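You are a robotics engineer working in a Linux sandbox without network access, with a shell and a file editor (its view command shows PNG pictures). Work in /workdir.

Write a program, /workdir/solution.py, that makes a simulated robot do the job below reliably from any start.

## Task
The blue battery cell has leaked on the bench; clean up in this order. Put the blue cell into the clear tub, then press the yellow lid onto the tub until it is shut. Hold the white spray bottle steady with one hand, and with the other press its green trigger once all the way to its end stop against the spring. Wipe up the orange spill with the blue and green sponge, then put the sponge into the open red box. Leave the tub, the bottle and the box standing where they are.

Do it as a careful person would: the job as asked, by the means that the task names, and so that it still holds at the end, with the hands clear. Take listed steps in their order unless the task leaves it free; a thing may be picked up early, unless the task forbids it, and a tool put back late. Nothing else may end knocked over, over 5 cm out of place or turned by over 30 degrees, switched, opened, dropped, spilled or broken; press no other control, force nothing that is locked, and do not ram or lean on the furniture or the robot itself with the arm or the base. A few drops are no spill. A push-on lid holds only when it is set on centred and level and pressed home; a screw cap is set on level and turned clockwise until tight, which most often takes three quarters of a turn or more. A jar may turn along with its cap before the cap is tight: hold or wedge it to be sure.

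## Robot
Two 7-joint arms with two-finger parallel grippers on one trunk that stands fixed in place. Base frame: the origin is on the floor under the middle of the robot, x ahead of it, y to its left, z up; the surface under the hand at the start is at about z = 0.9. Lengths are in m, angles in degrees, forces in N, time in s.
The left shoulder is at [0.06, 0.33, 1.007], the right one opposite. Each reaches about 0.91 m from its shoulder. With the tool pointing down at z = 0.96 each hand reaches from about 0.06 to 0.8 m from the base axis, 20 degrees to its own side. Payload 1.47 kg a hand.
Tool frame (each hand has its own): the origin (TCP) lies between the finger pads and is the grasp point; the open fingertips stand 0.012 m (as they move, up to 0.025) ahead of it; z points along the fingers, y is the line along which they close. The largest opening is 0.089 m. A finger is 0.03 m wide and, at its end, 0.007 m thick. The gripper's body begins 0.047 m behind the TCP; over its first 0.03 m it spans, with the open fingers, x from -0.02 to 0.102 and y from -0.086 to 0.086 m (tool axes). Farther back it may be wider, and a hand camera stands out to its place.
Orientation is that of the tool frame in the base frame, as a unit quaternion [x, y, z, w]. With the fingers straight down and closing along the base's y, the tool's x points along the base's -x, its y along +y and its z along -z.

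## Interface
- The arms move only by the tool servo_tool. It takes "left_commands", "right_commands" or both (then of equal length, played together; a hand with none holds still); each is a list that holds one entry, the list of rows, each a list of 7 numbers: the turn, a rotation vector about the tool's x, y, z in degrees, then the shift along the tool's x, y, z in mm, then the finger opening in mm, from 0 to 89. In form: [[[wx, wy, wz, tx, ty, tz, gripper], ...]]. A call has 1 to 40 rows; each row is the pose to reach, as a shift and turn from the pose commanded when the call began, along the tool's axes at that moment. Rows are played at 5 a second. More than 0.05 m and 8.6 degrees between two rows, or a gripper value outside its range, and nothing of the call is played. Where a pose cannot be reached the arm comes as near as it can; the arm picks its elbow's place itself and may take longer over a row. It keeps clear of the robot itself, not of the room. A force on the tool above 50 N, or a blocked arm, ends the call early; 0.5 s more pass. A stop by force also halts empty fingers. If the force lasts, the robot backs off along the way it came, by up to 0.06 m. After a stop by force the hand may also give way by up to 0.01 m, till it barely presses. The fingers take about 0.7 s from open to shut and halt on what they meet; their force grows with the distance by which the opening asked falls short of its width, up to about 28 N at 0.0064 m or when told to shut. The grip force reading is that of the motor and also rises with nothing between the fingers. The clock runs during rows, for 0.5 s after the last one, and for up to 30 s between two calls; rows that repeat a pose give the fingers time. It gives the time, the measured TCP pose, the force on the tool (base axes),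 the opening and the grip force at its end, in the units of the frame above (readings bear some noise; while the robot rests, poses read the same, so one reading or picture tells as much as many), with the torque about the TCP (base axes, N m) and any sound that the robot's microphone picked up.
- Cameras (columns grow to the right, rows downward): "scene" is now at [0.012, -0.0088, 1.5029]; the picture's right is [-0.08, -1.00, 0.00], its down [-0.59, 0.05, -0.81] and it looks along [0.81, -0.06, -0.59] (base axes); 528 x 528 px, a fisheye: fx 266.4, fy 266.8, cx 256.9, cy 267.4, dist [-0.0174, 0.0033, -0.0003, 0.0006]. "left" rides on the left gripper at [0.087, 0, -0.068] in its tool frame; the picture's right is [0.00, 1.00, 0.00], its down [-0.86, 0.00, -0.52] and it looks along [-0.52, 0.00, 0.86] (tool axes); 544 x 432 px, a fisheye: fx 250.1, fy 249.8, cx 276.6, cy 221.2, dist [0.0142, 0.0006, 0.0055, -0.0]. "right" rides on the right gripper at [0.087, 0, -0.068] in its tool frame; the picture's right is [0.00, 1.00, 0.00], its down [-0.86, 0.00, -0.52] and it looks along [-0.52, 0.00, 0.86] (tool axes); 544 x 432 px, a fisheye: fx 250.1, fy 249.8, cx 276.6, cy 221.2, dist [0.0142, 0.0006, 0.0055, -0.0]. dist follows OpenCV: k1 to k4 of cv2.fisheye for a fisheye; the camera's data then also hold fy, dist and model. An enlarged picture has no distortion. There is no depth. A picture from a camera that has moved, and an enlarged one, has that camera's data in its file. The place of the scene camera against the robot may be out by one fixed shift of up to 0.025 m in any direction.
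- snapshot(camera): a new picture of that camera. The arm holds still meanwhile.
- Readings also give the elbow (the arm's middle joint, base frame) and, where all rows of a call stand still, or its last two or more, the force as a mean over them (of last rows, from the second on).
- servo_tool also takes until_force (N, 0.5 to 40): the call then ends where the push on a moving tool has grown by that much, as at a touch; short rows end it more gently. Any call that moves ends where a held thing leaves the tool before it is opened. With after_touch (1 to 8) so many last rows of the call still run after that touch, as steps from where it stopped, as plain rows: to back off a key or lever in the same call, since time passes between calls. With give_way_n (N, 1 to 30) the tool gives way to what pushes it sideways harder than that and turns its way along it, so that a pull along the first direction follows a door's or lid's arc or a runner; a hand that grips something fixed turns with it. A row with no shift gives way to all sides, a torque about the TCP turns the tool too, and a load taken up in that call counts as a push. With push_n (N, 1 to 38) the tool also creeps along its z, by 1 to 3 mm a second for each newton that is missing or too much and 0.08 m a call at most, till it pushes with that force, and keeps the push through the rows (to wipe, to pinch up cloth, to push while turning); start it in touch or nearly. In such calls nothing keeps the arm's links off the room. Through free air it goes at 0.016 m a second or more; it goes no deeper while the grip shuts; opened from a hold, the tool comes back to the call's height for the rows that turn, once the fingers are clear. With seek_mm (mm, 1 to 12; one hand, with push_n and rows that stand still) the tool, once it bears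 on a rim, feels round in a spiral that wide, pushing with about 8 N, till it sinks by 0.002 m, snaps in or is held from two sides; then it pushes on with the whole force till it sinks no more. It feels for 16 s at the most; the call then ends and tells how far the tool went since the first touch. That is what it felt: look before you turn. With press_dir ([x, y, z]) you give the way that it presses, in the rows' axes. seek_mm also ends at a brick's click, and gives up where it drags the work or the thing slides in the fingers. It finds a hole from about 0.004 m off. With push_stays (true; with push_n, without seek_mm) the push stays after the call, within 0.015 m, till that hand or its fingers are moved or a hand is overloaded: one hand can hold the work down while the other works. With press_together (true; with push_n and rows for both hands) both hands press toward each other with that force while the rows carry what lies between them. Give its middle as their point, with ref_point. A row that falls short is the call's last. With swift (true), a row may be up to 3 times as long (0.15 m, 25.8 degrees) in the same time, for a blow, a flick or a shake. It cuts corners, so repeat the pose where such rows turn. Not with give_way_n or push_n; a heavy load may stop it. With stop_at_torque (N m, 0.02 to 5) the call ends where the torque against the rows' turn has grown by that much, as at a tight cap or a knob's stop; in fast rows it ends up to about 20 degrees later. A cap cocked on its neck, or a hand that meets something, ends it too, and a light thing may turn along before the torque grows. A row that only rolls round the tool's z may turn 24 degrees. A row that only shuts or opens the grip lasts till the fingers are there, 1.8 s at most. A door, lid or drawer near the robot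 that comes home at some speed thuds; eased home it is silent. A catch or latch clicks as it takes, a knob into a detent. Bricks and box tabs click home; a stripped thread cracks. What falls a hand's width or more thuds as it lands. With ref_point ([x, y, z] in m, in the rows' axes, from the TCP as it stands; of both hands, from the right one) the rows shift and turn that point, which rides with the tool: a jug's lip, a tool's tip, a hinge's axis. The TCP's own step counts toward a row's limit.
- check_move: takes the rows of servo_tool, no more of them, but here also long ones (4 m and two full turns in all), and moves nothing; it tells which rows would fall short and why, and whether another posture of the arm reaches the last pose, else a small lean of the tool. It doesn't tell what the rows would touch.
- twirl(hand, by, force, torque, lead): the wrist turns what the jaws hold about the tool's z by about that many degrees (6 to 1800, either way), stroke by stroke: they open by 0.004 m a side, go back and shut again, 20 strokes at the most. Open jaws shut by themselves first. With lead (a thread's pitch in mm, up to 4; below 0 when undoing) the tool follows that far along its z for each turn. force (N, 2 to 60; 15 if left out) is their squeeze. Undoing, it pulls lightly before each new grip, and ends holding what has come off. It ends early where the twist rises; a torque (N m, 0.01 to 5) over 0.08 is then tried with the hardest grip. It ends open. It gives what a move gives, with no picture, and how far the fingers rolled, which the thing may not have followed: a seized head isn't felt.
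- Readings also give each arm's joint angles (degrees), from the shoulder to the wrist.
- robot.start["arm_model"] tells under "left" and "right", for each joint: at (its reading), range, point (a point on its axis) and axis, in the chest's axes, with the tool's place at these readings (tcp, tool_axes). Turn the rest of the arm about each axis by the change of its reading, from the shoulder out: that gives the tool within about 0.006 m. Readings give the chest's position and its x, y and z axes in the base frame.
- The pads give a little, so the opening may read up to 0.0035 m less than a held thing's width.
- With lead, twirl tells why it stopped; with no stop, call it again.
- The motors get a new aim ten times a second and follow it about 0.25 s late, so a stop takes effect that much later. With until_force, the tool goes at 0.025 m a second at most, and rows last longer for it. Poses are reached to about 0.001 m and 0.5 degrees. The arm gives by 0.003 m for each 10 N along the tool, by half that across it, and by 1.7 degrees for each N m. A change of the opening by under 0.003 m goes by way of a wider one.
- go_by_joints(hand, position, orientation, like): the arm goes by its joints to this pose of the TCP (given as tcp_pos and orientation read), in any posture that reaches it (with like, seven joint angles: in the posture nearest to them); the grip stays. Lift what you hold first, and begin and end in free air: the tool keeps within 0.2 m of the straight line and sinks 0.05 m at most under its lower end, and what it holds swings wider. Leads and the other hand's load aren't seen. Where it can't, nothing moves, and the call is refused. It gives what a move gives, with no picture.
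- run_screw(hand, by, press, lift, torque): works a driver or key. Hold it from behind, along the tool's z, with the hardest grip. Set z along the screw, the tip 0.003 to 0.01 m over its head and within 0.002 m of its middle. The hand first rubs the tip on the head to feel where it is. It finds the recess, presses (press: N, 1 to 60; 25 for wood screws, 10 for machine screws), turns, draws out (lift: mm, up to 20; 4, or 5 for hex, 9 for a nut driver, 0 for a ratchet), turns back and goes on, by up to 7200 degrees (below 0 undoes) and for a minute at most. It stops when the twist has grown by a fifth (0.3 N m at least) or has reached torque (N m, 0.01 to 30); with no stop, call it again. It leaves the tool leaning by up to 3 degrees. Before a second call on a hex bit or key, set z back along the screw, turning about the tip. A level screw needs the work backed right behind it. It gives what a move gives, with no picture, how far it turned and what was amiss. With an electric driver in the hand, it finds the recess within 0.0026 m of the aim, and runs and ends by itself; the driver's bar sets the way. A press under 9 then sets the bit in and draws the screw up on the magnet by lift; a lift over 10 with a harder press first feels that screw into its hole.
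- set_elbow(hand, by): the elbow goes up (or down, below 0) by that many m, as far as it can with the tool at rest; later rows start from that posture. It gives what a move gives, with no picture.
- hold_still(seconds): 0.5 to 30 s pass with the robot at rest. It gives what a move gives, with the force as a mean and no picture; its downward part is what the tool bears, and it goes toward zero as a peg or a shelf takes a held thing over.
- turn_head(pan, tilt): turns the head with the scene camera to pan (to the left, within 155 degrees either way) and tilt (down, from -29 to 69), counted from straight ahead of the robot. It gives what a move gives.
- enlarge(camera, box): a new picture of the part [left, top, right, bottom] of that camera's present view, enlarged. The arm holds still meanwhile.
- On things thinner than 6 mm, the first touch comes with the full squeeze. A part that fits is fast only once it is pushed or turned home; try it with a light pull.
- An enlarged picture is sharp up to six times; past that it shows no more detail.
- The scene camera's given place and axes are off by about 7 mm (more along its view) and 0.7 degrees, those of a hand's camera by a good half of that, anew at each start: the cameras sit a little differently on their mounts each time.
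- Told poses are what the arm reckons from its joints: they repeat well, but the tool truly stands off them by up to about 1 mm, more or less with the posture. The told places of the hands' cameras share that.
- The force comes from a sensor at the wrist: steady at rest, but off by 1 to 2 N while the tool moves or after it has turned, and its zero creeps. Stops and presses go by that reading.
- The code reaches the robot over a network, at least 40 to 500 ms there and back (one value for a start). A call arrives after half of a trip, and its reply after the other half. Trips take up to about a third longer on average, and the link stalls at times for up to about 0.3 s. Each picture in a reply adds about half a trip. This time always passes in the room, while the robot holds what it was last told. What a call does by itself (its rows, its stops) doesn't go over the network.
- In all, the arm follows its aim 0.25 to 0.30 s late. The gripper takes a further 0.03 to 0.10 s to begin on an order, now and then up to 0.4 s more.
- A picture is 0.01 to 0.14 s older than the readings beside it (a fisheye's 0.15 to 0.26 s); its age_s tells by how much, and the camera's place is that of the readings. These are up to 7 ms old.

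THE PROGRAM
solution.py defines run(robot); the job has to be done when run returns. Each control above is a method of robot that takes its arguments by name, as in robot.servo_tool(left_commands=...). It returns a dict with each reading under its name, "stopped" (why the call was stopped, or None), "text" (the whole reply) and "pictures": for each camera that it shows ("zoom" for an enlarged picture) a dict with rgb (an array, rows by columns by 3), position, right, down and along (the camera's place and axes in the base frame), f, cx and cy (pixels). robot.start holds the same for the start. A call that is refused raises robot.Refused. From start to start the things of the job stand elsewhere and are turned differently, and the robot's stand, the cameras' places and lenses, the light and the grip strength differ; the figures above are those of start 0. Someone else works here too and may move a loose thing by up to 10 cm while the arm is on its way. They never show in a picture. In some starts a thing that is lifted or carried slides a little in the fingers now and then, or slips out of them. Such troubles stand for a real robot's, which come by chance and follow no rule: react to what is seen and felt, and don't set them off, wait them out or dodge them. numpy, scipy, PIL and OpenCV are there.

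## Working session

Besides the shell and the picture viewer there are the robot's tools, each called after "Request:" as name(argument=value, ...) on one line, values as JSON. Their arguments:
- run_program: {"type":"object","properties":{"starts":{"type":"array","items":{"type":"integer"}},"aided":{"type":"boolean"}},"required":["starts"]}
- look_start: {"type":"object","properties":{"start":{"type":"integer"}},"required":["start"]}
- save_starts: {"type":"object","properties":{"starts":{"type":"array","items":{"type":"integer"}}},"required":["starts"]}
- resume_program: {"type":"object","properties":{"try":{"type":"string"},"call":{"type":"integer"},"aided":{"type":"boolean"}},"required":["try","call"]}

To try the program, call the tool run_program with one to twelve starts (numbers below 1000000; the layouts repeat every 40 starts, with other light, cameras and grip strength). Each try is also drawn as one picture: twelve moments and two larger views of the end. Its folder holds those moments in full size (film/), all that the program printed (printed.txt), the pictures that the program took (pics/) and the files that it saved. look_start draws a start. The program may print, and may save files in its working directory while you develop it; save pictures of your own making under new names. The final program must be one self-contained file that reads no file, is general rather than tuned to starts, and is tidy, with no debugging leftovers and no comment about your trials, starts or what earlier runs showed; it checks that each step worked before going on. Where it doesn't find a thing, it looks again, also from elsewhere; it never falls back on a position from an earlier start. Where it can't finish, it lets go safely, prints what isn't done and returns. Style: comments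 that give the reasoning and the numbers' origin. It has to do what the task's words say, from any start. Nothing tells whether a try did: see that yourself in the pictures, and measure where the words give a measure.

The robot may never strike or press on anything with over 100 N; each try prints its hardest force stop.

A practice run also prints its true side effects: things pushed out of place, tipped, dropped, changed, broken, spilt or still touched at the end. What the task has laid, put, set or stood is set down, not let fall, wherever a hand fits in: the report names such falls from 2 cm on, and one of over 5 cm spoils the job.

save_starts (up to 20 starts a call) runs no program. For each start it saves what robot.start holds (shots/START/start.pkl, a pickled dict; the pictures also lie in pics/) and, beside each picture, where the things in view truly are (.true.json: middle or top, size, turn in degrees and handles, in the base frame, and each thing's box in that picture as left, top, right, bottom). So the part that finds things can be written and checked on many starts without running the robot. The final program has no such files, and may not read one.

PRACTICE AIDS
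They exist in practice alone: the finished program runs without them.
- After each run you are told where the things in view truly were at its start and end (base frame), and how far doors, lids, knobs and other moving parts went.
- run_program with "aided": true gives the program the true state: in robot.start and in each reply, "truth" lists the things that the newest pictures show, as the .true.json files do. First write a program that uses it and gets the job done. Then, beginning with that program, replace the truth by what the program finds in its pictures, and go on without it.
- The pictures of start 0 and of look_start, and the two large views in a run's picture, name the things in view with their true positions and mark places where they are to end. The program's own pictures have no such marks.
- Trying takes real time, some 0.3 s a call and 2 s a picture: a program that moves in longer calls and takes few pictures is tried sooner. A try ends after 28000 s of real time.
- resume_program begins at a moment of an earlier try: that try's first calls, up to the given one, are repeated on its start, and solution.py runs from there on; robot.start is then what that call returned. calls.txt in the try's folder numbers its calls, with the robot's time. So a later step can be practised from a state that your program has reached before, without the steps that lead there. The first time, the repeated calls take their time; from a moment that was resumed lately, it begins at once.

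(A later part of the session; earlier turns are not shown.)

View /tmp/m.png

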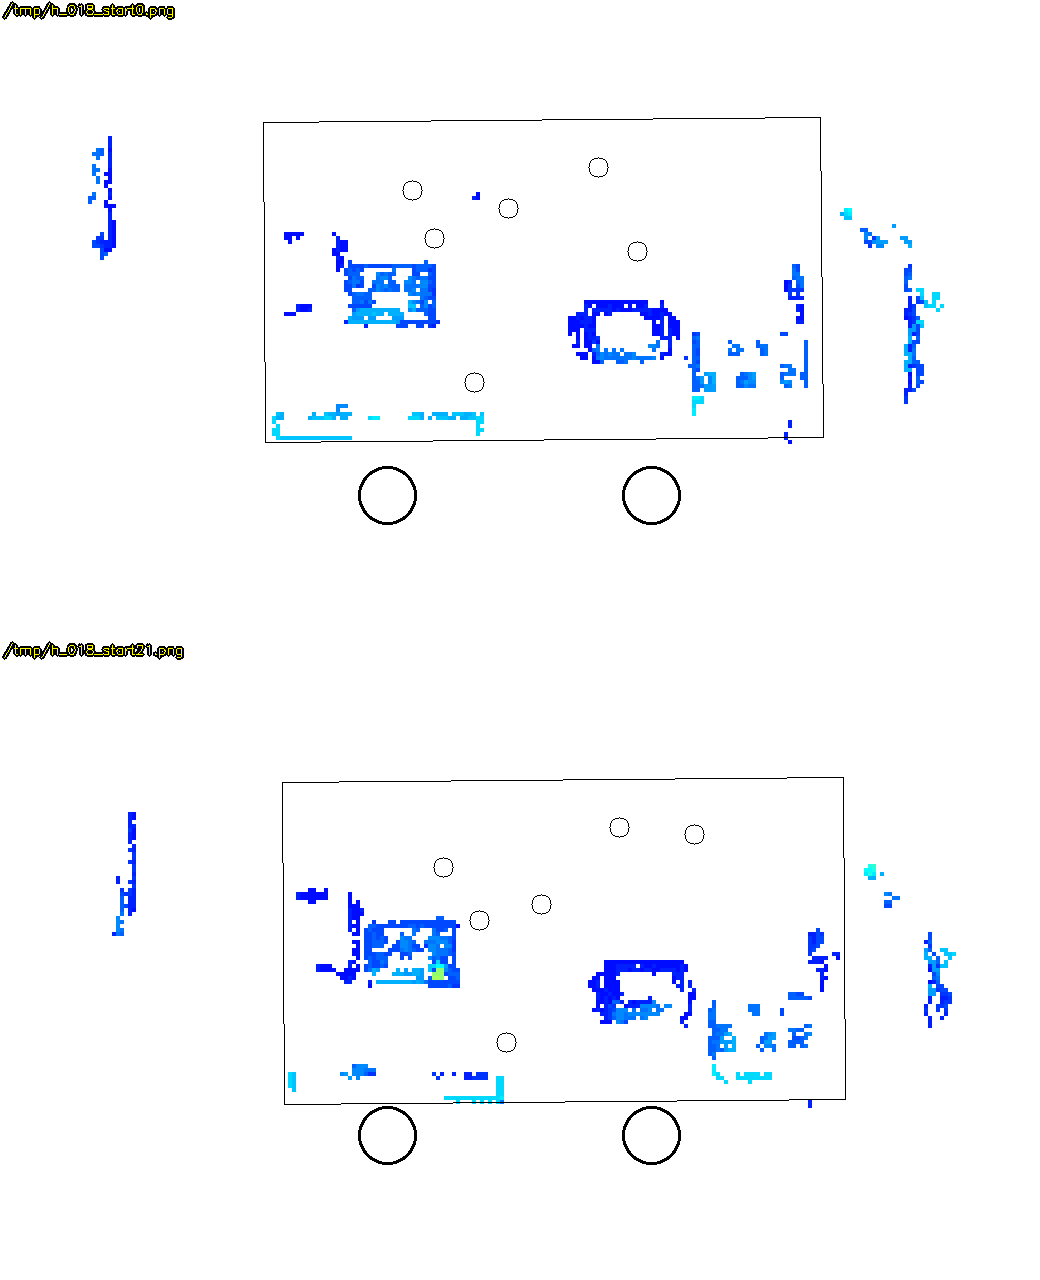

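View /tmp/p_018_start21.png

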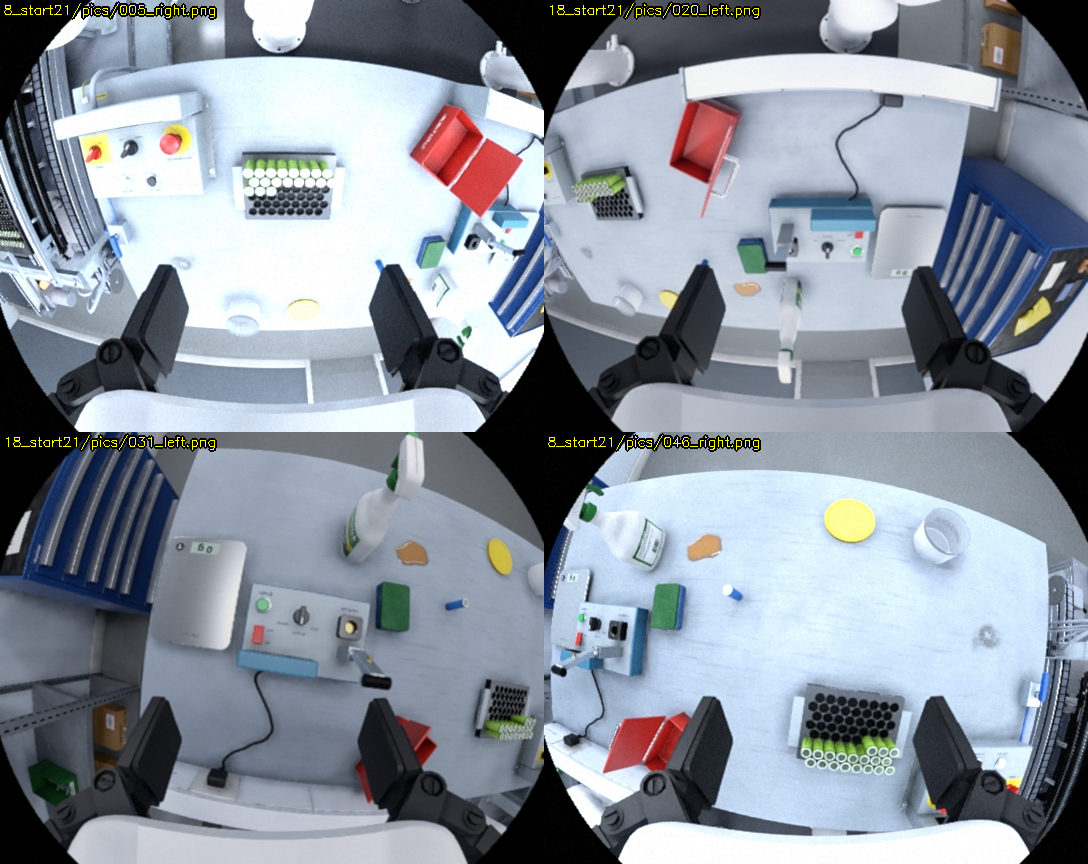

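```bash
cd /workdir; wc -l src/*.py
```

```text
    20 src/p00_head.py
   146 src/p10_geom.py
   297 src/p20_world.py
    89 src/p30_rig.py
    71 src/p40_things.py
    33 src/p45_bench.py
   114 src/p50_view.py
   130 src/p52_find.py
    29 src/p54_tub.py
    93 src/p56_room.py
   260 src/p60_job.py
    81 src/p62_survey.py
   233 src/p70_carry.py
    83 src/p71_drag.py
   196 src/p72_lid.py
   168 src/p74_spray.py
    80 src/p76_wipe.py
   114 src/p78_box.py
    58 src/p90_main.py
  2295 total
```

```bash
cd /workdir; cat src/p00_head.py src/p10_geom.py src/p20_world.py
```

```text
"""Clean up after a leaked battery cell: tub the cell, shut the tub, spray, wipe, bin the sponge."""
import copy

import cv2
import numpy as np
from scipy import ndimage
from scipy.optimize import least_squares
from scipy.sparse.csgraph import dijkstra
from scipy.spatial.distance import cdist
from scipy.spatial.transform import Rotation


class Trouble(Exception):
    """A step did not go as planned; the message says what was seen or felt."""


class Refusal(Trouble):
    """The robot refused a call, and nothing moved."""


# ---------------------------------------------------------------- geometry

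UP = np.array([0.0, 0.0, 1.0])
HANDS = ("left", "right")
OTHER = {"left": "right", "right": "left"}


def unit(v):
    v = np.asarray(v, float)
    return v / np.linalg.norm(v, axis=-1, keepdims=True)


def heading(az):
    """Level unit vector at an azimuth in degrees."""
    a = np.radians(az)
    return np.stack([np.cos(a), np.sin(a), 0.0 * a], -1)


def azimuth(v):
    v = np.asarray(v, float)
    return np.degrees(np.arctan2(v[..., 1], v[..., 0]))


def wrap(deg, period=360.0):
    return (deg + period / 2) % period - period / 2


def at_height(p, z):
    return np.array([p[0], p[1], z])


def turn(axis, deg):
    """Rotation matrices about axis 0, 1 or 2, for one angle or an array of them."""
    a = np.radians(np.asarray(deg, float))
    i, j = (axis + 1) % 3, (axis + 2) % 3
    R = np.zeros(a.shape + (3, 3))
    R[..., axis, axis] = 1
    R[..., i, i] = R[..., j, j] = np.cos(a)
    R[..., j, i] = np.sin(a)
    R[..., i, j] = -np.sin(a)
    return R


def tool(az, tilt=0.0, roll=0.0):
    """Tool axes with the fingers leaning from straight down toward az. At roll 0 they close
    level and the camera hangs on the near, lower side; at roll 180 it rides on top."""
    return turn(2, az) @ turn(1, 180.0 - np.asarray(tilt, float)) @ turn(2, roll)


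def apply(R, v):
    return np.einsum("...ij,...j->...i", R, v)


def grid(*axes):
    """Every combination of the given values, as one flat array per axis."""
    return [g.ravel() for g in np.meshgrid(*[np.asarray(a, float) for a in axes], indexing="ij")]


# ---------------------------------------------------------------- the arms

# The fingertips swing on 55 mm links: 12 mm ahead of the TCP when open, 25 mm at most.
def tip_ahead(opening):
    return -0.030 + np.sqrt(0.055 ** 2 - (opening / 2 - 0.009) ** 2)


class Arm:
    """Kinematics of one arm, taken from the robot's own arm model. Joint angles are in degrees.
    Joints 1, 3, 5 and 7 roll about the stretched arm, joints 2, 4 and 6 bend it."""

    def __init__(self, model, chest):
        points, axes = np.array(model["point"]), unit(model["axis"])
        tcp = np.array(model["tcp"])
        for i, angle in enumerate(model["at"]):      # undo the readings: the arm stands straight up
            R = Rotation.from_rotvec(-angle * axes[i], degrees=True).as_matrix()
            points[i + 1:] = (points[i + 1:] - points[i]) @ R.T + points[i]
            axes[i + 1:] = axes[i + 1:] @ R.T
            tcp = R @ (tcp - points[i]) + points[i]
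        self.shoulder = points[0] + chest
        self.sign = np.sign(axes.sum(1))
        self.upper, self.fore = points[3] - points[0], points[5] - points[3]
        self.wrist = tcp - points[5]
        self.low, self.high = np.array(model["range"]).T

    def frames(self, q):
        """Places and axes of the upper arm, the forearm, the wrist and the tool."""
        q = np.asarray(q, float) * self.sign
        R3 = turn(2, q[..., 0]) @ turn(1, q[..., 1]) @ turn(2, q[..., 2])
        elbow = self.shoulder + R3 @ self.upper
        R4 = R3 @ turn(1, q[..., 3])
        wrist = elbow + R4 @ self.fore
        R6 = R4 @ turn(2, q[..., 4]) @ turn(1, q[..., 5])
        return [(self.shoulder + 0 * elbow, R3), (elbow, R4), (wrist, R6),
                (wrist + R6 @ self.wrist, R6 @ turn(2, q[..., 6] + 180))]

    def pose(self, q):
        return self.frames(q)[3]

    def solve(self, p, R, q7, bend, flip):
        """Joint angles (NaN where there are none) for TCP poses. Joint 7 fixes the elbow's
        place; bend and flip (+1 or -1) pick the branch at the wrist and at the shoulder."""
        R6 = R @ turn(2, -self.sign[6] * q7 - 180)
        reach = p - R6 @ self.wrist - self.shoulder
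        a, b = np.linalg.norm(self.upper), np.linalg.norm(self.fore)
        straight = np.arctan2(self.upper[0], self.upper[2]) - np.arctan2(self.fore[0], self.fore[2])
        with np.errstate(invalid="ignore"):
            q4 = np.degrees(straight + np.arccos(((reach ** 2).sum(-1) - a * a - b * b) / (2 * a * b)))
            v4 = turn(1, -q4) @ self.upper + self.fore
            v6 = apply(np.swapaxes(R6, -1, -2), reach)
            q6 = np.degrees(bend * np.arccos(v4[..., 2] / np.hypot(v6[..., 0], v6[..., 2]))
                            - np.arctan2(v6[..., 0], v6[..., 2]))
        q5 = azimuth(v4) - azimuth(apply(turn(1, q6), v6))
        R3 = R6 @ turn(1, -q6) @ turn(2, -q5) @ turn(1, -q4)
        q1 = np.degrees(np.arctan2(flip * R3[..., 1, 2], flip * R3[..., 0, 2]))
        q2 = flip * np.degrees(np.arccos(np.clip(R3[..., 2, 2], -1, 1)))
        q3 = np.degrees(np.arctan2(flip * R3[..., 2, 1], -flip * R3[..., 2, 0]))
        q = np.stack([q1, q2, q3, q4, q5, q6, self.sign[6] * q7 + 0 * q1], -1) * self.sign
        return wrap(q - 90.0 * (np.arange(7) == 3)) + 90.0 * (np.arange(7) == 3)

    def spare_reach(self, p, R):
        """How much farther the wrist could go, with joint 7 turned to the best, before the arm is nearly straight."""
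        line = p - self.wrist[2] * R[..., 2] - self.shoulder
        along = (line * R[..., 2]).sum(-1)
        beside = np.linalg.norm(np.cross(line, R[..., 2]), axis=-1) - abs(self.wrist[0])
        return np.linalg.norm(self.upper) + np.linalg.norm(self.fore) - 0.007 - np.hypot(along, beside)

    def slack(self, q):
        """Degrees left to the nearest joint end; -1 where there is no solution."""
        return np.nan_to_num(np.minimum(q - self.low, self.high - q).min(-1), nan=-1.0)

    def follow(self, q, p, R):
        """The postures that least joint motion takes from q to the nearby poses p, R, as the
        servo does, and the miss in m (a radian counts as 0.3 m)."""
        q = np.array(q, float)
        for step in range(7):
            f = self.frames(q)
            miss = np.concatenate([p - f[3][0], 0.3 * Rotation.from_matrix(
                R @ np.swapaxes(f[3][1], -1, -2)).as_rotvec()], -1)
            if step == 6 or np.abs(miss).max() < 2e-4:
                return q, np.linalg.norm(miss, axis=-1)
            axes = np.stack([UP + 0 * f[0][0], turn(2, q[..., 0] * self.sign[0])[..., 1], f[0][1][..., 2],
                             f[1][1][..., 1], f[1][1][..., 2], f[2][1][..., 1], f[2][1][..., 2]], -2)
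            axes = axes * self.sign[:, None]
            arms = f[3][0][..., None, :] - np.stack([f[i][0] for i in (0, 0, 0, 1, 2, 2, 3)], -2)
            J = np.concatenate([np.cross(axes, arms), 0.3 * axes], -1)
            gram = np.swapaxes(J, -1, -2) @ J + 2e-5 * np.eye(6)
            q += np.clip(np.degrees((J @ np.linalg.solve(gram, miss[..., None]))[..., 0]), -20, 20)

# ---------------------------------------------------------------- room for the arms

def hand_spheres(opening):
    """Spheres (x, y, z, radius) that cover the hand, in tool axes, the finger plates first. The
    body and the camera get 5 mm to spare; the fingers and the block on the body's back get none,
    since they have to come close to things."""
    tip, y = tip_ahead(opening), opening / 2
    knuckle = np.arcsin((y - 0.009) / 0.055) + 0.49      # its corner swings 28 degrees outside the link
    plates = [(0.0115, y + 0.0035, tip - 0.0035, 0.0035), (0.0105, y + 0.0045, tip - 0.018, 0.005),
              (0.0105, y + 0.0045, tip - 0.033, 0.005)]
    links = [(0.010, y + 0.010, tip - 0.048, 0.008), (0.006, y + 0.019, tip - 0.064, 0.011)]
    sides = [(0, y + 0.009, tip - 0.036, 0.007), (0, 0.035 + 0.044 * np.sin(knuckle), 0.044 * np.cos(knuckle) - 0.091, 0.014),
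             (0, 0.046, -0.074, 0.018), (0, 0.030, -0.070, 0.027), (0, 0.021, -0.103, 0.038),
             (-0.044, 0.007, -0.091, 0.018), (-0.044, 0.007, -0.107, 0.018)]
    middle = [(0, 0, -0.070, 0.027), (0, 0, -0.140, 0.049), (0, 0, -0.185, 0.052),
              (0.092, 0, -0.079, 0.026), (0.062, 0, -0.106, 0.016)]
    return np.array([(a * x, b * y, z, r) for x, y, z, r in plates + links for a in (1, -1) for b in (1, -1)]
                    + [(x, b * y, z, r) for x, y, z, r in sides for b in (1, -1)] + middle)


# Spheres round the upper arm, the forearm and the wrist, fitted to their outlines plus 1 cm.
LINK_SPHERES = [np.array([(0, 0, 0.10, 0.11), (0, 0, 0.20, 0.07)]),
                np.array([(0, 0, 0, 0.095), (-0.04, 0, 0.06, 0.095), (-0.0775, 0, 0.13, 0.07),
                          (-0.0775, 0, 0.20, 0.06), (-0.0775, 0, 0.27, 0.07)]),
                np.array([(0, 0, 0, 0.072), (-0.076, 0, -0.003, 0.068)])]
NO_LOAD = np.zeros((0, 4))


def placed(spheres, p, R):
    """Spheres given in a frame, as (..., n, 4) in the base frame."""
    centres = p[..., None, :] + spheres[:, :3] @ np.swapaxes(R, -1, -2)
    return np.concatenate([centres, np.broadcast_to(spheres[:, 3:], centres.shape[:-1] + (1,))], -1)


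def gap(a, b):
    """Least distance between two sets of spheres."""
    p, q = a[..., :3], b[..., :3]
    square = (p * p).sum(-1)[..., :, None] + (q * q).sum(-1)[..., None, :] - 2 * p @ np.swapaxes(q, -1, -2)
    return (np.sqrt(np.abs(square)) - a[..., :, None, 3] - b[..., None, :, 3]).min((-1, -2))


class Solid:
    """A block with rounded upright edges (so also a cylinder); with a wall it is a tube."""

    def __init__(self, centre, axes, half, corner=0.0, wall=0.0):
        self.centre, self.axes, self.half = np.asarray(centre, float), axes, np.asarray(half, float)
        self.corner, self.wall = corner, wall

    def distance(self, P):
        q = np.abs((P - self.centre) @ self.axes) - self.half
        x, y, z = q[..., 0] + self.corner, q[..., 1] + self.corner, q[..., 2]
        side = np.hypot(np.maximum(x, 0), np.maximum(y, 0)) + np.minimum(np.maximum(x, y), 0) - self.corner
        if self.wall:
            side = np.abs(side + self.wall / 2) - self.wall / 2
        return np.hypot(np.maximum(side, 0), np.maximum(z, 0)) + np.minimum(np.maximum(side, z), 0)

    def moved(self, p, R=np.eye(3)):
        return Solid(p + R @ self.centre, R @ self.axes, self.half, self.corner, self.wall)

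    def outline(self):
        """Points round the lower and the upper face."""
        way = heading(np.arange(7.5, 360, 15) if self.corner else np.arange(45, 360, 90))
        rim = np.sign(way) * (self.half - self.corner) + self.corner * way
        return self.centre + np.vstack([rim - self.half[2] * UP, rim + self.half[2] * UP]) @ self.axes.T


def block(x, y, z, corner=0.0, wall=0.0):
    """A solid from its extents; a single number stands for that much to either side."""
    low, high = np.array([(-e, e) if np.isscalar(e) else e for e in (x, y, z)]).T
    return Solid((low + high) / 2, np.eye(3), (high - low) / 2, corner, wall)


def drum(radius, z, wall=0.0):
    return block(radius, radius, z, radius, wall)


class Planner:
    """Finds postures and ways that keep clear of the named obstacles and of the robot itself."""

    def __init__(self, rig):
        self.rig = rig
        self.obstacles = {}
        self.random = np.random.default_rng(0)
        # The head and its pole, the unseen room behind, the plate that carries the arms, and their feet.
        self.trunk = [drum(0.07, (1.43, 1.6)), drum(0.045, (0, 1.6)), block((-2, -0.32), 2, (0, 3)), block(0.16, 0.45, (0, 0.76))]
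        self.trunk += [drum(0.07, (-1, 0.05)).moved(arm.shoulder) for arm in rig.arms.values()]

    def room(self, spheres, skip=(), more=()):
        """Least distance from the spheres to the obstacles."""
        solids = [s for name, group in self.obstacles.items() if name not in skip for s in group]
        sets = spheres.reshape(-1, *spheres.shape[-2:])
        middle = sets[..., :3].mean(1)
        size = (np.linalg.norm(sets[..., :3] - middle[:, None], axis=-1) + sets[..., 3]).max(1)
        room = np.ones(len(sets))
        for solid in solids + list(more):
            d = solid.distance(middle) - size      # beyond 5 cm this bound will do
            near = d < np.minimum(room, 0.05)
            d[near] = (solid.distance(sets[near, :, :3]) - sets[near, :, 3]).min(1)
            room = np.minimum(room, d)
        return room.reshape(spheres.shape[:-2])

    def body(self, hand, q, opening, load=NO_LOAD):
        """Spheres of the three links and of the hand with its load."""
        frames = self.rig.arms[hand].frames(q)
        return ([placed(s, *f) for s, f in zip(LINK_SPHERES, frames)]
                + [placed(np.vstack([hand_spheres(opening), load]), *frames[3])])

    def standing(self, hand):
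        """Spheres of an arm as it stands now."""
        return np.concatenate(self.body(hand, self.rig.joints(hand), self.rig.opening[hand]))

    def apart(self, hand, a, b):
        """How far any part of an arm stands in one posture from its place in another."""
        spheres = np.concatenate(self.body(hand, np.array([a, b]), 0.0), -2)
        return np.linalg.norm(spheres[0] - spheres[1], axis=-1).max()

    def hand_room(self, p, R, opening, load=NO_LOAD, skip=(), other=None):
        """Room round a hand. skip names what its fingers and its load may touch or, if it holds
        the word "carried", what goes along with the hand and so does not count at all."""
        own = hand_spheres(opening)
        near, rest = placed(np.vstack([own[:12], load]), p, R), placed(own[12:], p, R)
        d = np.minimum(self.room(near, skip, self.trunk), self.room(rest, skip if "carried" in skip else (), self.trunk))
        return d if other is None else np.minimum(d, gap(np.concatenate([near, rest], -2), other))

    def arm_room(self, hand, q, other):
        upper, fore, wrist, fist = self.body(hand, q, 0.089)
        fist = fist[..., -13:, :]
        links = np.concatenate([fore, wrist], -2)
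        d = np.minimum(self.room(upper[..., 1:, :], (), self.trunk[:2]), self.room(links, (), self.trunk))
        if other is not None:
            d = np.minimum(d, gap(np.concatenate([upper, links], -2), other))
        # The spheres are generous, so the arm may come 15 mm into its own.
        folded = np.minimum(gap(np.concatenate([wrist, fist], -2), upper), gap(fist, fore[..., :4, :]))
        return np.minimum(d, folded + 0.015)

    def postures(self, hand, p, R):
        """All postures, 12 degrees of joint 7 apart, for each of the poses: pose index, angles."""
        q7, bend, flip = grid(np.arange(-162, 163, 12), (-1, 1), (-1, 1))
        arm = self.rig.arms[hand]
        q = arm.solve(p[:, None], R[:, None], q7, bend, flip)
        index, branch = np.nonzero(arm.slack(q) > 6)
        return index, q[index, branch]

    def strain(self, hand, q, room):
        """How awkward a posture is: little room, a joint near its end, a straight or low elbow, a
        wrist that is straight or bent the unusual way."""
        arm = self.rig.arms[hand]
        return (np.maximum(0, 1 - room / 0.04) ** 2 + np.maximum(0, 1 - arm.slack(q) / 30) ** 2
                + np.maximum(0, 1 - (q[..., 3] - 23) / 25) ** 2 + np.clip(1 - q[..., 5] / 35, 0, 1.2)
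                + 6 * np.maximum(0, 1.18 - arm.frames(q)[1][0][..., 2]))

    def reach(self, hand, poses, opening, cost=0.0, load=NO_LOAD, skip=(), other="standing", keep=4, tries=250):
        """Picks among candidates, each a short run of straight moves. poses lists the run's
        (places, axes), the hardest to reach first. Gives (cost, candidate, postures along the
        run) for the best few."""
        arm = self.rig.arms[hand]
        other = self.standing(OTHER[hand]) if isinstance(other, str) else other
        count = max(max(np.size(p) // 3, np.size(R) // 9) for p, R in poses)
        poses = [(np.broadcast_to(p, (count, 3)), np.broadcast_to(R, (count, 3, 3))) for p, R in poses]
        cost = np.broadcast_to(cost, count).astype(float)
        alive, room = np.nonzero(np.isfinite(cost))[0], np.ones(count)
        between = [(p + s * (q - p), R) for (p, R), (q, _) in zip(poses, poses[1:])
                   for s in np.linspace(0, 1, min(int(np.linalg.norm(q - p, axis=1).max() / 0.025), 5) + 2)[1:-1]]
        for p, R in poses + between:
            alive = alive[arm.spare_reach(p[alive], R[alive]) > -0.005]
            room[alive] = np.minimum(room[alive], self.hand_room(p[alive], R[alive], opening, load, skip, other))
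            alive = alive[room[alive] > 0]
        cost += np.maximum(0, 1 - room / 0.02) ** 2
        alive = alive[np.argsort(cost[alive], kind="stable")]
        found = []
        for chunk in np.split(alive, range(tries, len(alive), tries)):
            if len(chunk) and (len(found) < keep or cost[chunk[0]] < found[0][0] - 0.6):
                found += self._runs(hand, [(p[chunk], R[chunk]) for p, R in poses], cost[chunk], chunk, other, keep)
                found.sort(key=lambda f: f[0])
        return found[:keep]

    def _runs(self, hand, poses, cost, names, other, keep):
        arm = self.rig.arms[hand]
        index, q = self.postures(hand, *poses[0])
        if not len(q):
            return []
        room = self.arm_room(hand, q, other)
        travel = np.linalg.norm(q - self.rig.joints(hand), axis=-1) / 500
        rank = np.where(room > 0, cost[index] + travel + self.strain(hand, q, room), np.inf)
        best = np.argsort(rank)[:400 + 4 * keep]
        best = best[np.isfinite(rank[best])]
        index, q, travel = index[best], q[best], travel[best]
        worst, run = self.strain(hand, q, room[best]), [q]
        for (p0, R0), (p1, R1) in zip(poses, poses[1:]):
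            if not len(q):
                return []
            steps = int(np.linalg.norm(p1 - p0, axis=-1).max() / 0.06) + 1
            swing = Rotation.from_matrix(np.swapaxes(R0[index], -1, -2) @ R1[index]).as_rotvec()
            for s in np.arange(1, steps + 1) / steps:
                before = q
                q, miss = arm.follow(q, (p0 + s * (p1 - p0))[index], R0[index] @ Rotation.from_rotvec(s * swing).as_matrix())
                room = self.arm_room(hand, q, other)
                fine = (miss < 5e-4) & (room > 0) & (arm.slack(q) > 4) & (np.abs(q - before).max(-1) < 45)
                worst = np.where(fine, np.maximum(worst, self.strain(hand, q, room)), np.inf)
            run.append(q)
        total, found = cost[index] + travel + worst, {}
        for i in np.argsort(total):
            if np.isfinite(total[i]) and len(found) < keep:      # one posture of each kind per candidate
                kind = (index[i], *(q[i, [0, 4, 5]] // (120, 180, 180)))
                found.setdefault(kind, (total[i], names[index[i]], [q[i] for q in run]))
        return list(found.values())

    def way(self, hand, goal, load, bench, hubs):
        """Postures between which the joints can go straight to the goal; None if there is no way.
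        A load stays over the bench if it can, since what falls to the floor is out of reach."""
        arm, opening = self.rig.arms[hand], self.rig.opening[hand]
        other, ends = self.standing(OTHER[hand]), np.array([self.rig.joints(hand), goal])
        tips, axes = arm.pose(ends)

        def room(q):
            p, R = arm.pose(q)
            d = np.minimum(self.hand_room(p, R, opening, load, (), other), self.arm_room(hand, q, other))
            return np.minimum(d, bench.inside(p + R @ load[:, :3].mean(0)) / 3) if len(load) and bench and margin > 0.01 else d

        def free(q):      # near the ends there need be no more room than the ends have
            p = arm.pose(q)[0]
            wanted = (end_room + 0.1 * np.linalg.norm(p[..., None, :] - tips, axis=-1)).min(-1) - 0.003
            return (room(q) > np.minimum(wanted, margin)) & (arm.slack(q) > min(5, *arm.slack(ends) - 1)) & (p[..., 0] > -0.05)

        margin = 0.02
        end_room = room(ends)
        if shortest(ends, free):
            return [goal]
        # Raised and drawn-back copies of both ends are the likeliest stops; the rest is random.
        shifts = [0.06 * UP, 0.14 * UP, 0.25 * UP, -0.07 * axes[:, :, 2], 0.1 * (UP - axes[:, :, 2])]
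        eased = np.vstack([arm.follow(ends, tips + shift, axes)[0] for shift in shifts] + hubs)

        def scatter(count, spread):
            pairs, share = eased[self.random.integers(len(eased), size=(2, count))], self.random.random((count, 1))
            q = np.vstack([eased, share * pairs[0] + (1 - share) * pairs[1] + self.random.normal(0, spread, (count, 7))])
            return q[(arm.slack(q) > 5) & (arm.frames(q)[1][0][:, 2] > 1.1)]      # with the elbow well up

        for spread, margin in ((15, 0.02), (35, 0.015)):
            stops = scatter(400, spread)
            found = shortest(np.vstack([ends, stops[room(stops) > margin][:130]]), free)
            if found:
                return found
        margin = 0.008
        return shortest(np.vstack([ends, *thread(ends, free, lambda: scatter(80, 50), self.random)]), free)


def joint_distance(a, b):
    """Between all postures of a and of b; the joints near the hand count for less."""
    return cdist(*(q * [1, 1, 1, 1, 0.6, 0.6, 0.4] for q in (a, b)))


def shortest(nodes, free):
    """The shortest chain of postures from the first node to the second; a leg is checked only when it is wanted."""
    length, checked = joint_distance(nodes, nodes) + 25, set()
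    for _ in range(350 if len(nodes) > 40 else len(nodes) ** 2):
        total, before = dijkstra(length, indices=0, return_predecessors=True)
        if not np.isfinite(total[1]):
            break
        chain = [1]
        while chain[0] != 0:
            chain.insert(0, before[chain[0]])
        for a, b in zip(chain, chain[1:]):
            if (a, b) not in checked and not free(np.linspace(nodes[a], nodes[b], int(np.abs(nodes[a] - nodes[b]).max() / 2.5) + 3)).all():
                length[a, b] = length[b, a] = 0      # no edge
                break
            checked.add((a, b))
        else:
            return list(nodes[chain[1:]])
    return None


def thread(ends, free, aims, random):
    """For tight places: two trees grow from the ends, toward the aims, toward each other and at random,
    in legs of up to 30 degrees. Gives the postures on the way along which they meet, if they do."""
    trees, parents = [ends[:1], ends[1:]], [[-1], [-1]]
    for turn_ in range(120):
        own, far = turn_ % 2, 1 - turn_ % 2
        near = trees[own][random.integers(len(trees[own]), size=30)] + random.normal(0, 15, (30, 7))
        goals = np.vstack([aims(), near, trees[far][joint_distance(trees[far], trees[own]).min(1).argsort()[:10]]])
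        stems = joint_distance(goals, trees[own]).argmin(1)
        legs = goals - trees[own][stems]
        share = np.minimum(1, 30 / (np.abs(legs).max(1, keepdims=True) + 1e-9))
        line = trees[own][stems] + np.linspace(0, 1, 13)[1:, None, None] * share * legs
        length = free(line).cumprod(0).sum(0)
        grown = np.nonzero(length > 1)[0]
        trees[own] = np.vstack([trees[own], line[length[grown] - 1, grown]])
        parents[own] += list(stems[grown])
        distance = joint_distance(*trees)
        if distance.min() < 1e-6:
            chain = []
            for tree, parent, i in zip(trees, parents, np.unravel_index(distance.argmin(), distance.shape)):
                while i > 0:
                    chain.append(tree[i])
                    i = parent[i]
            return chain[1:]
    return []
```

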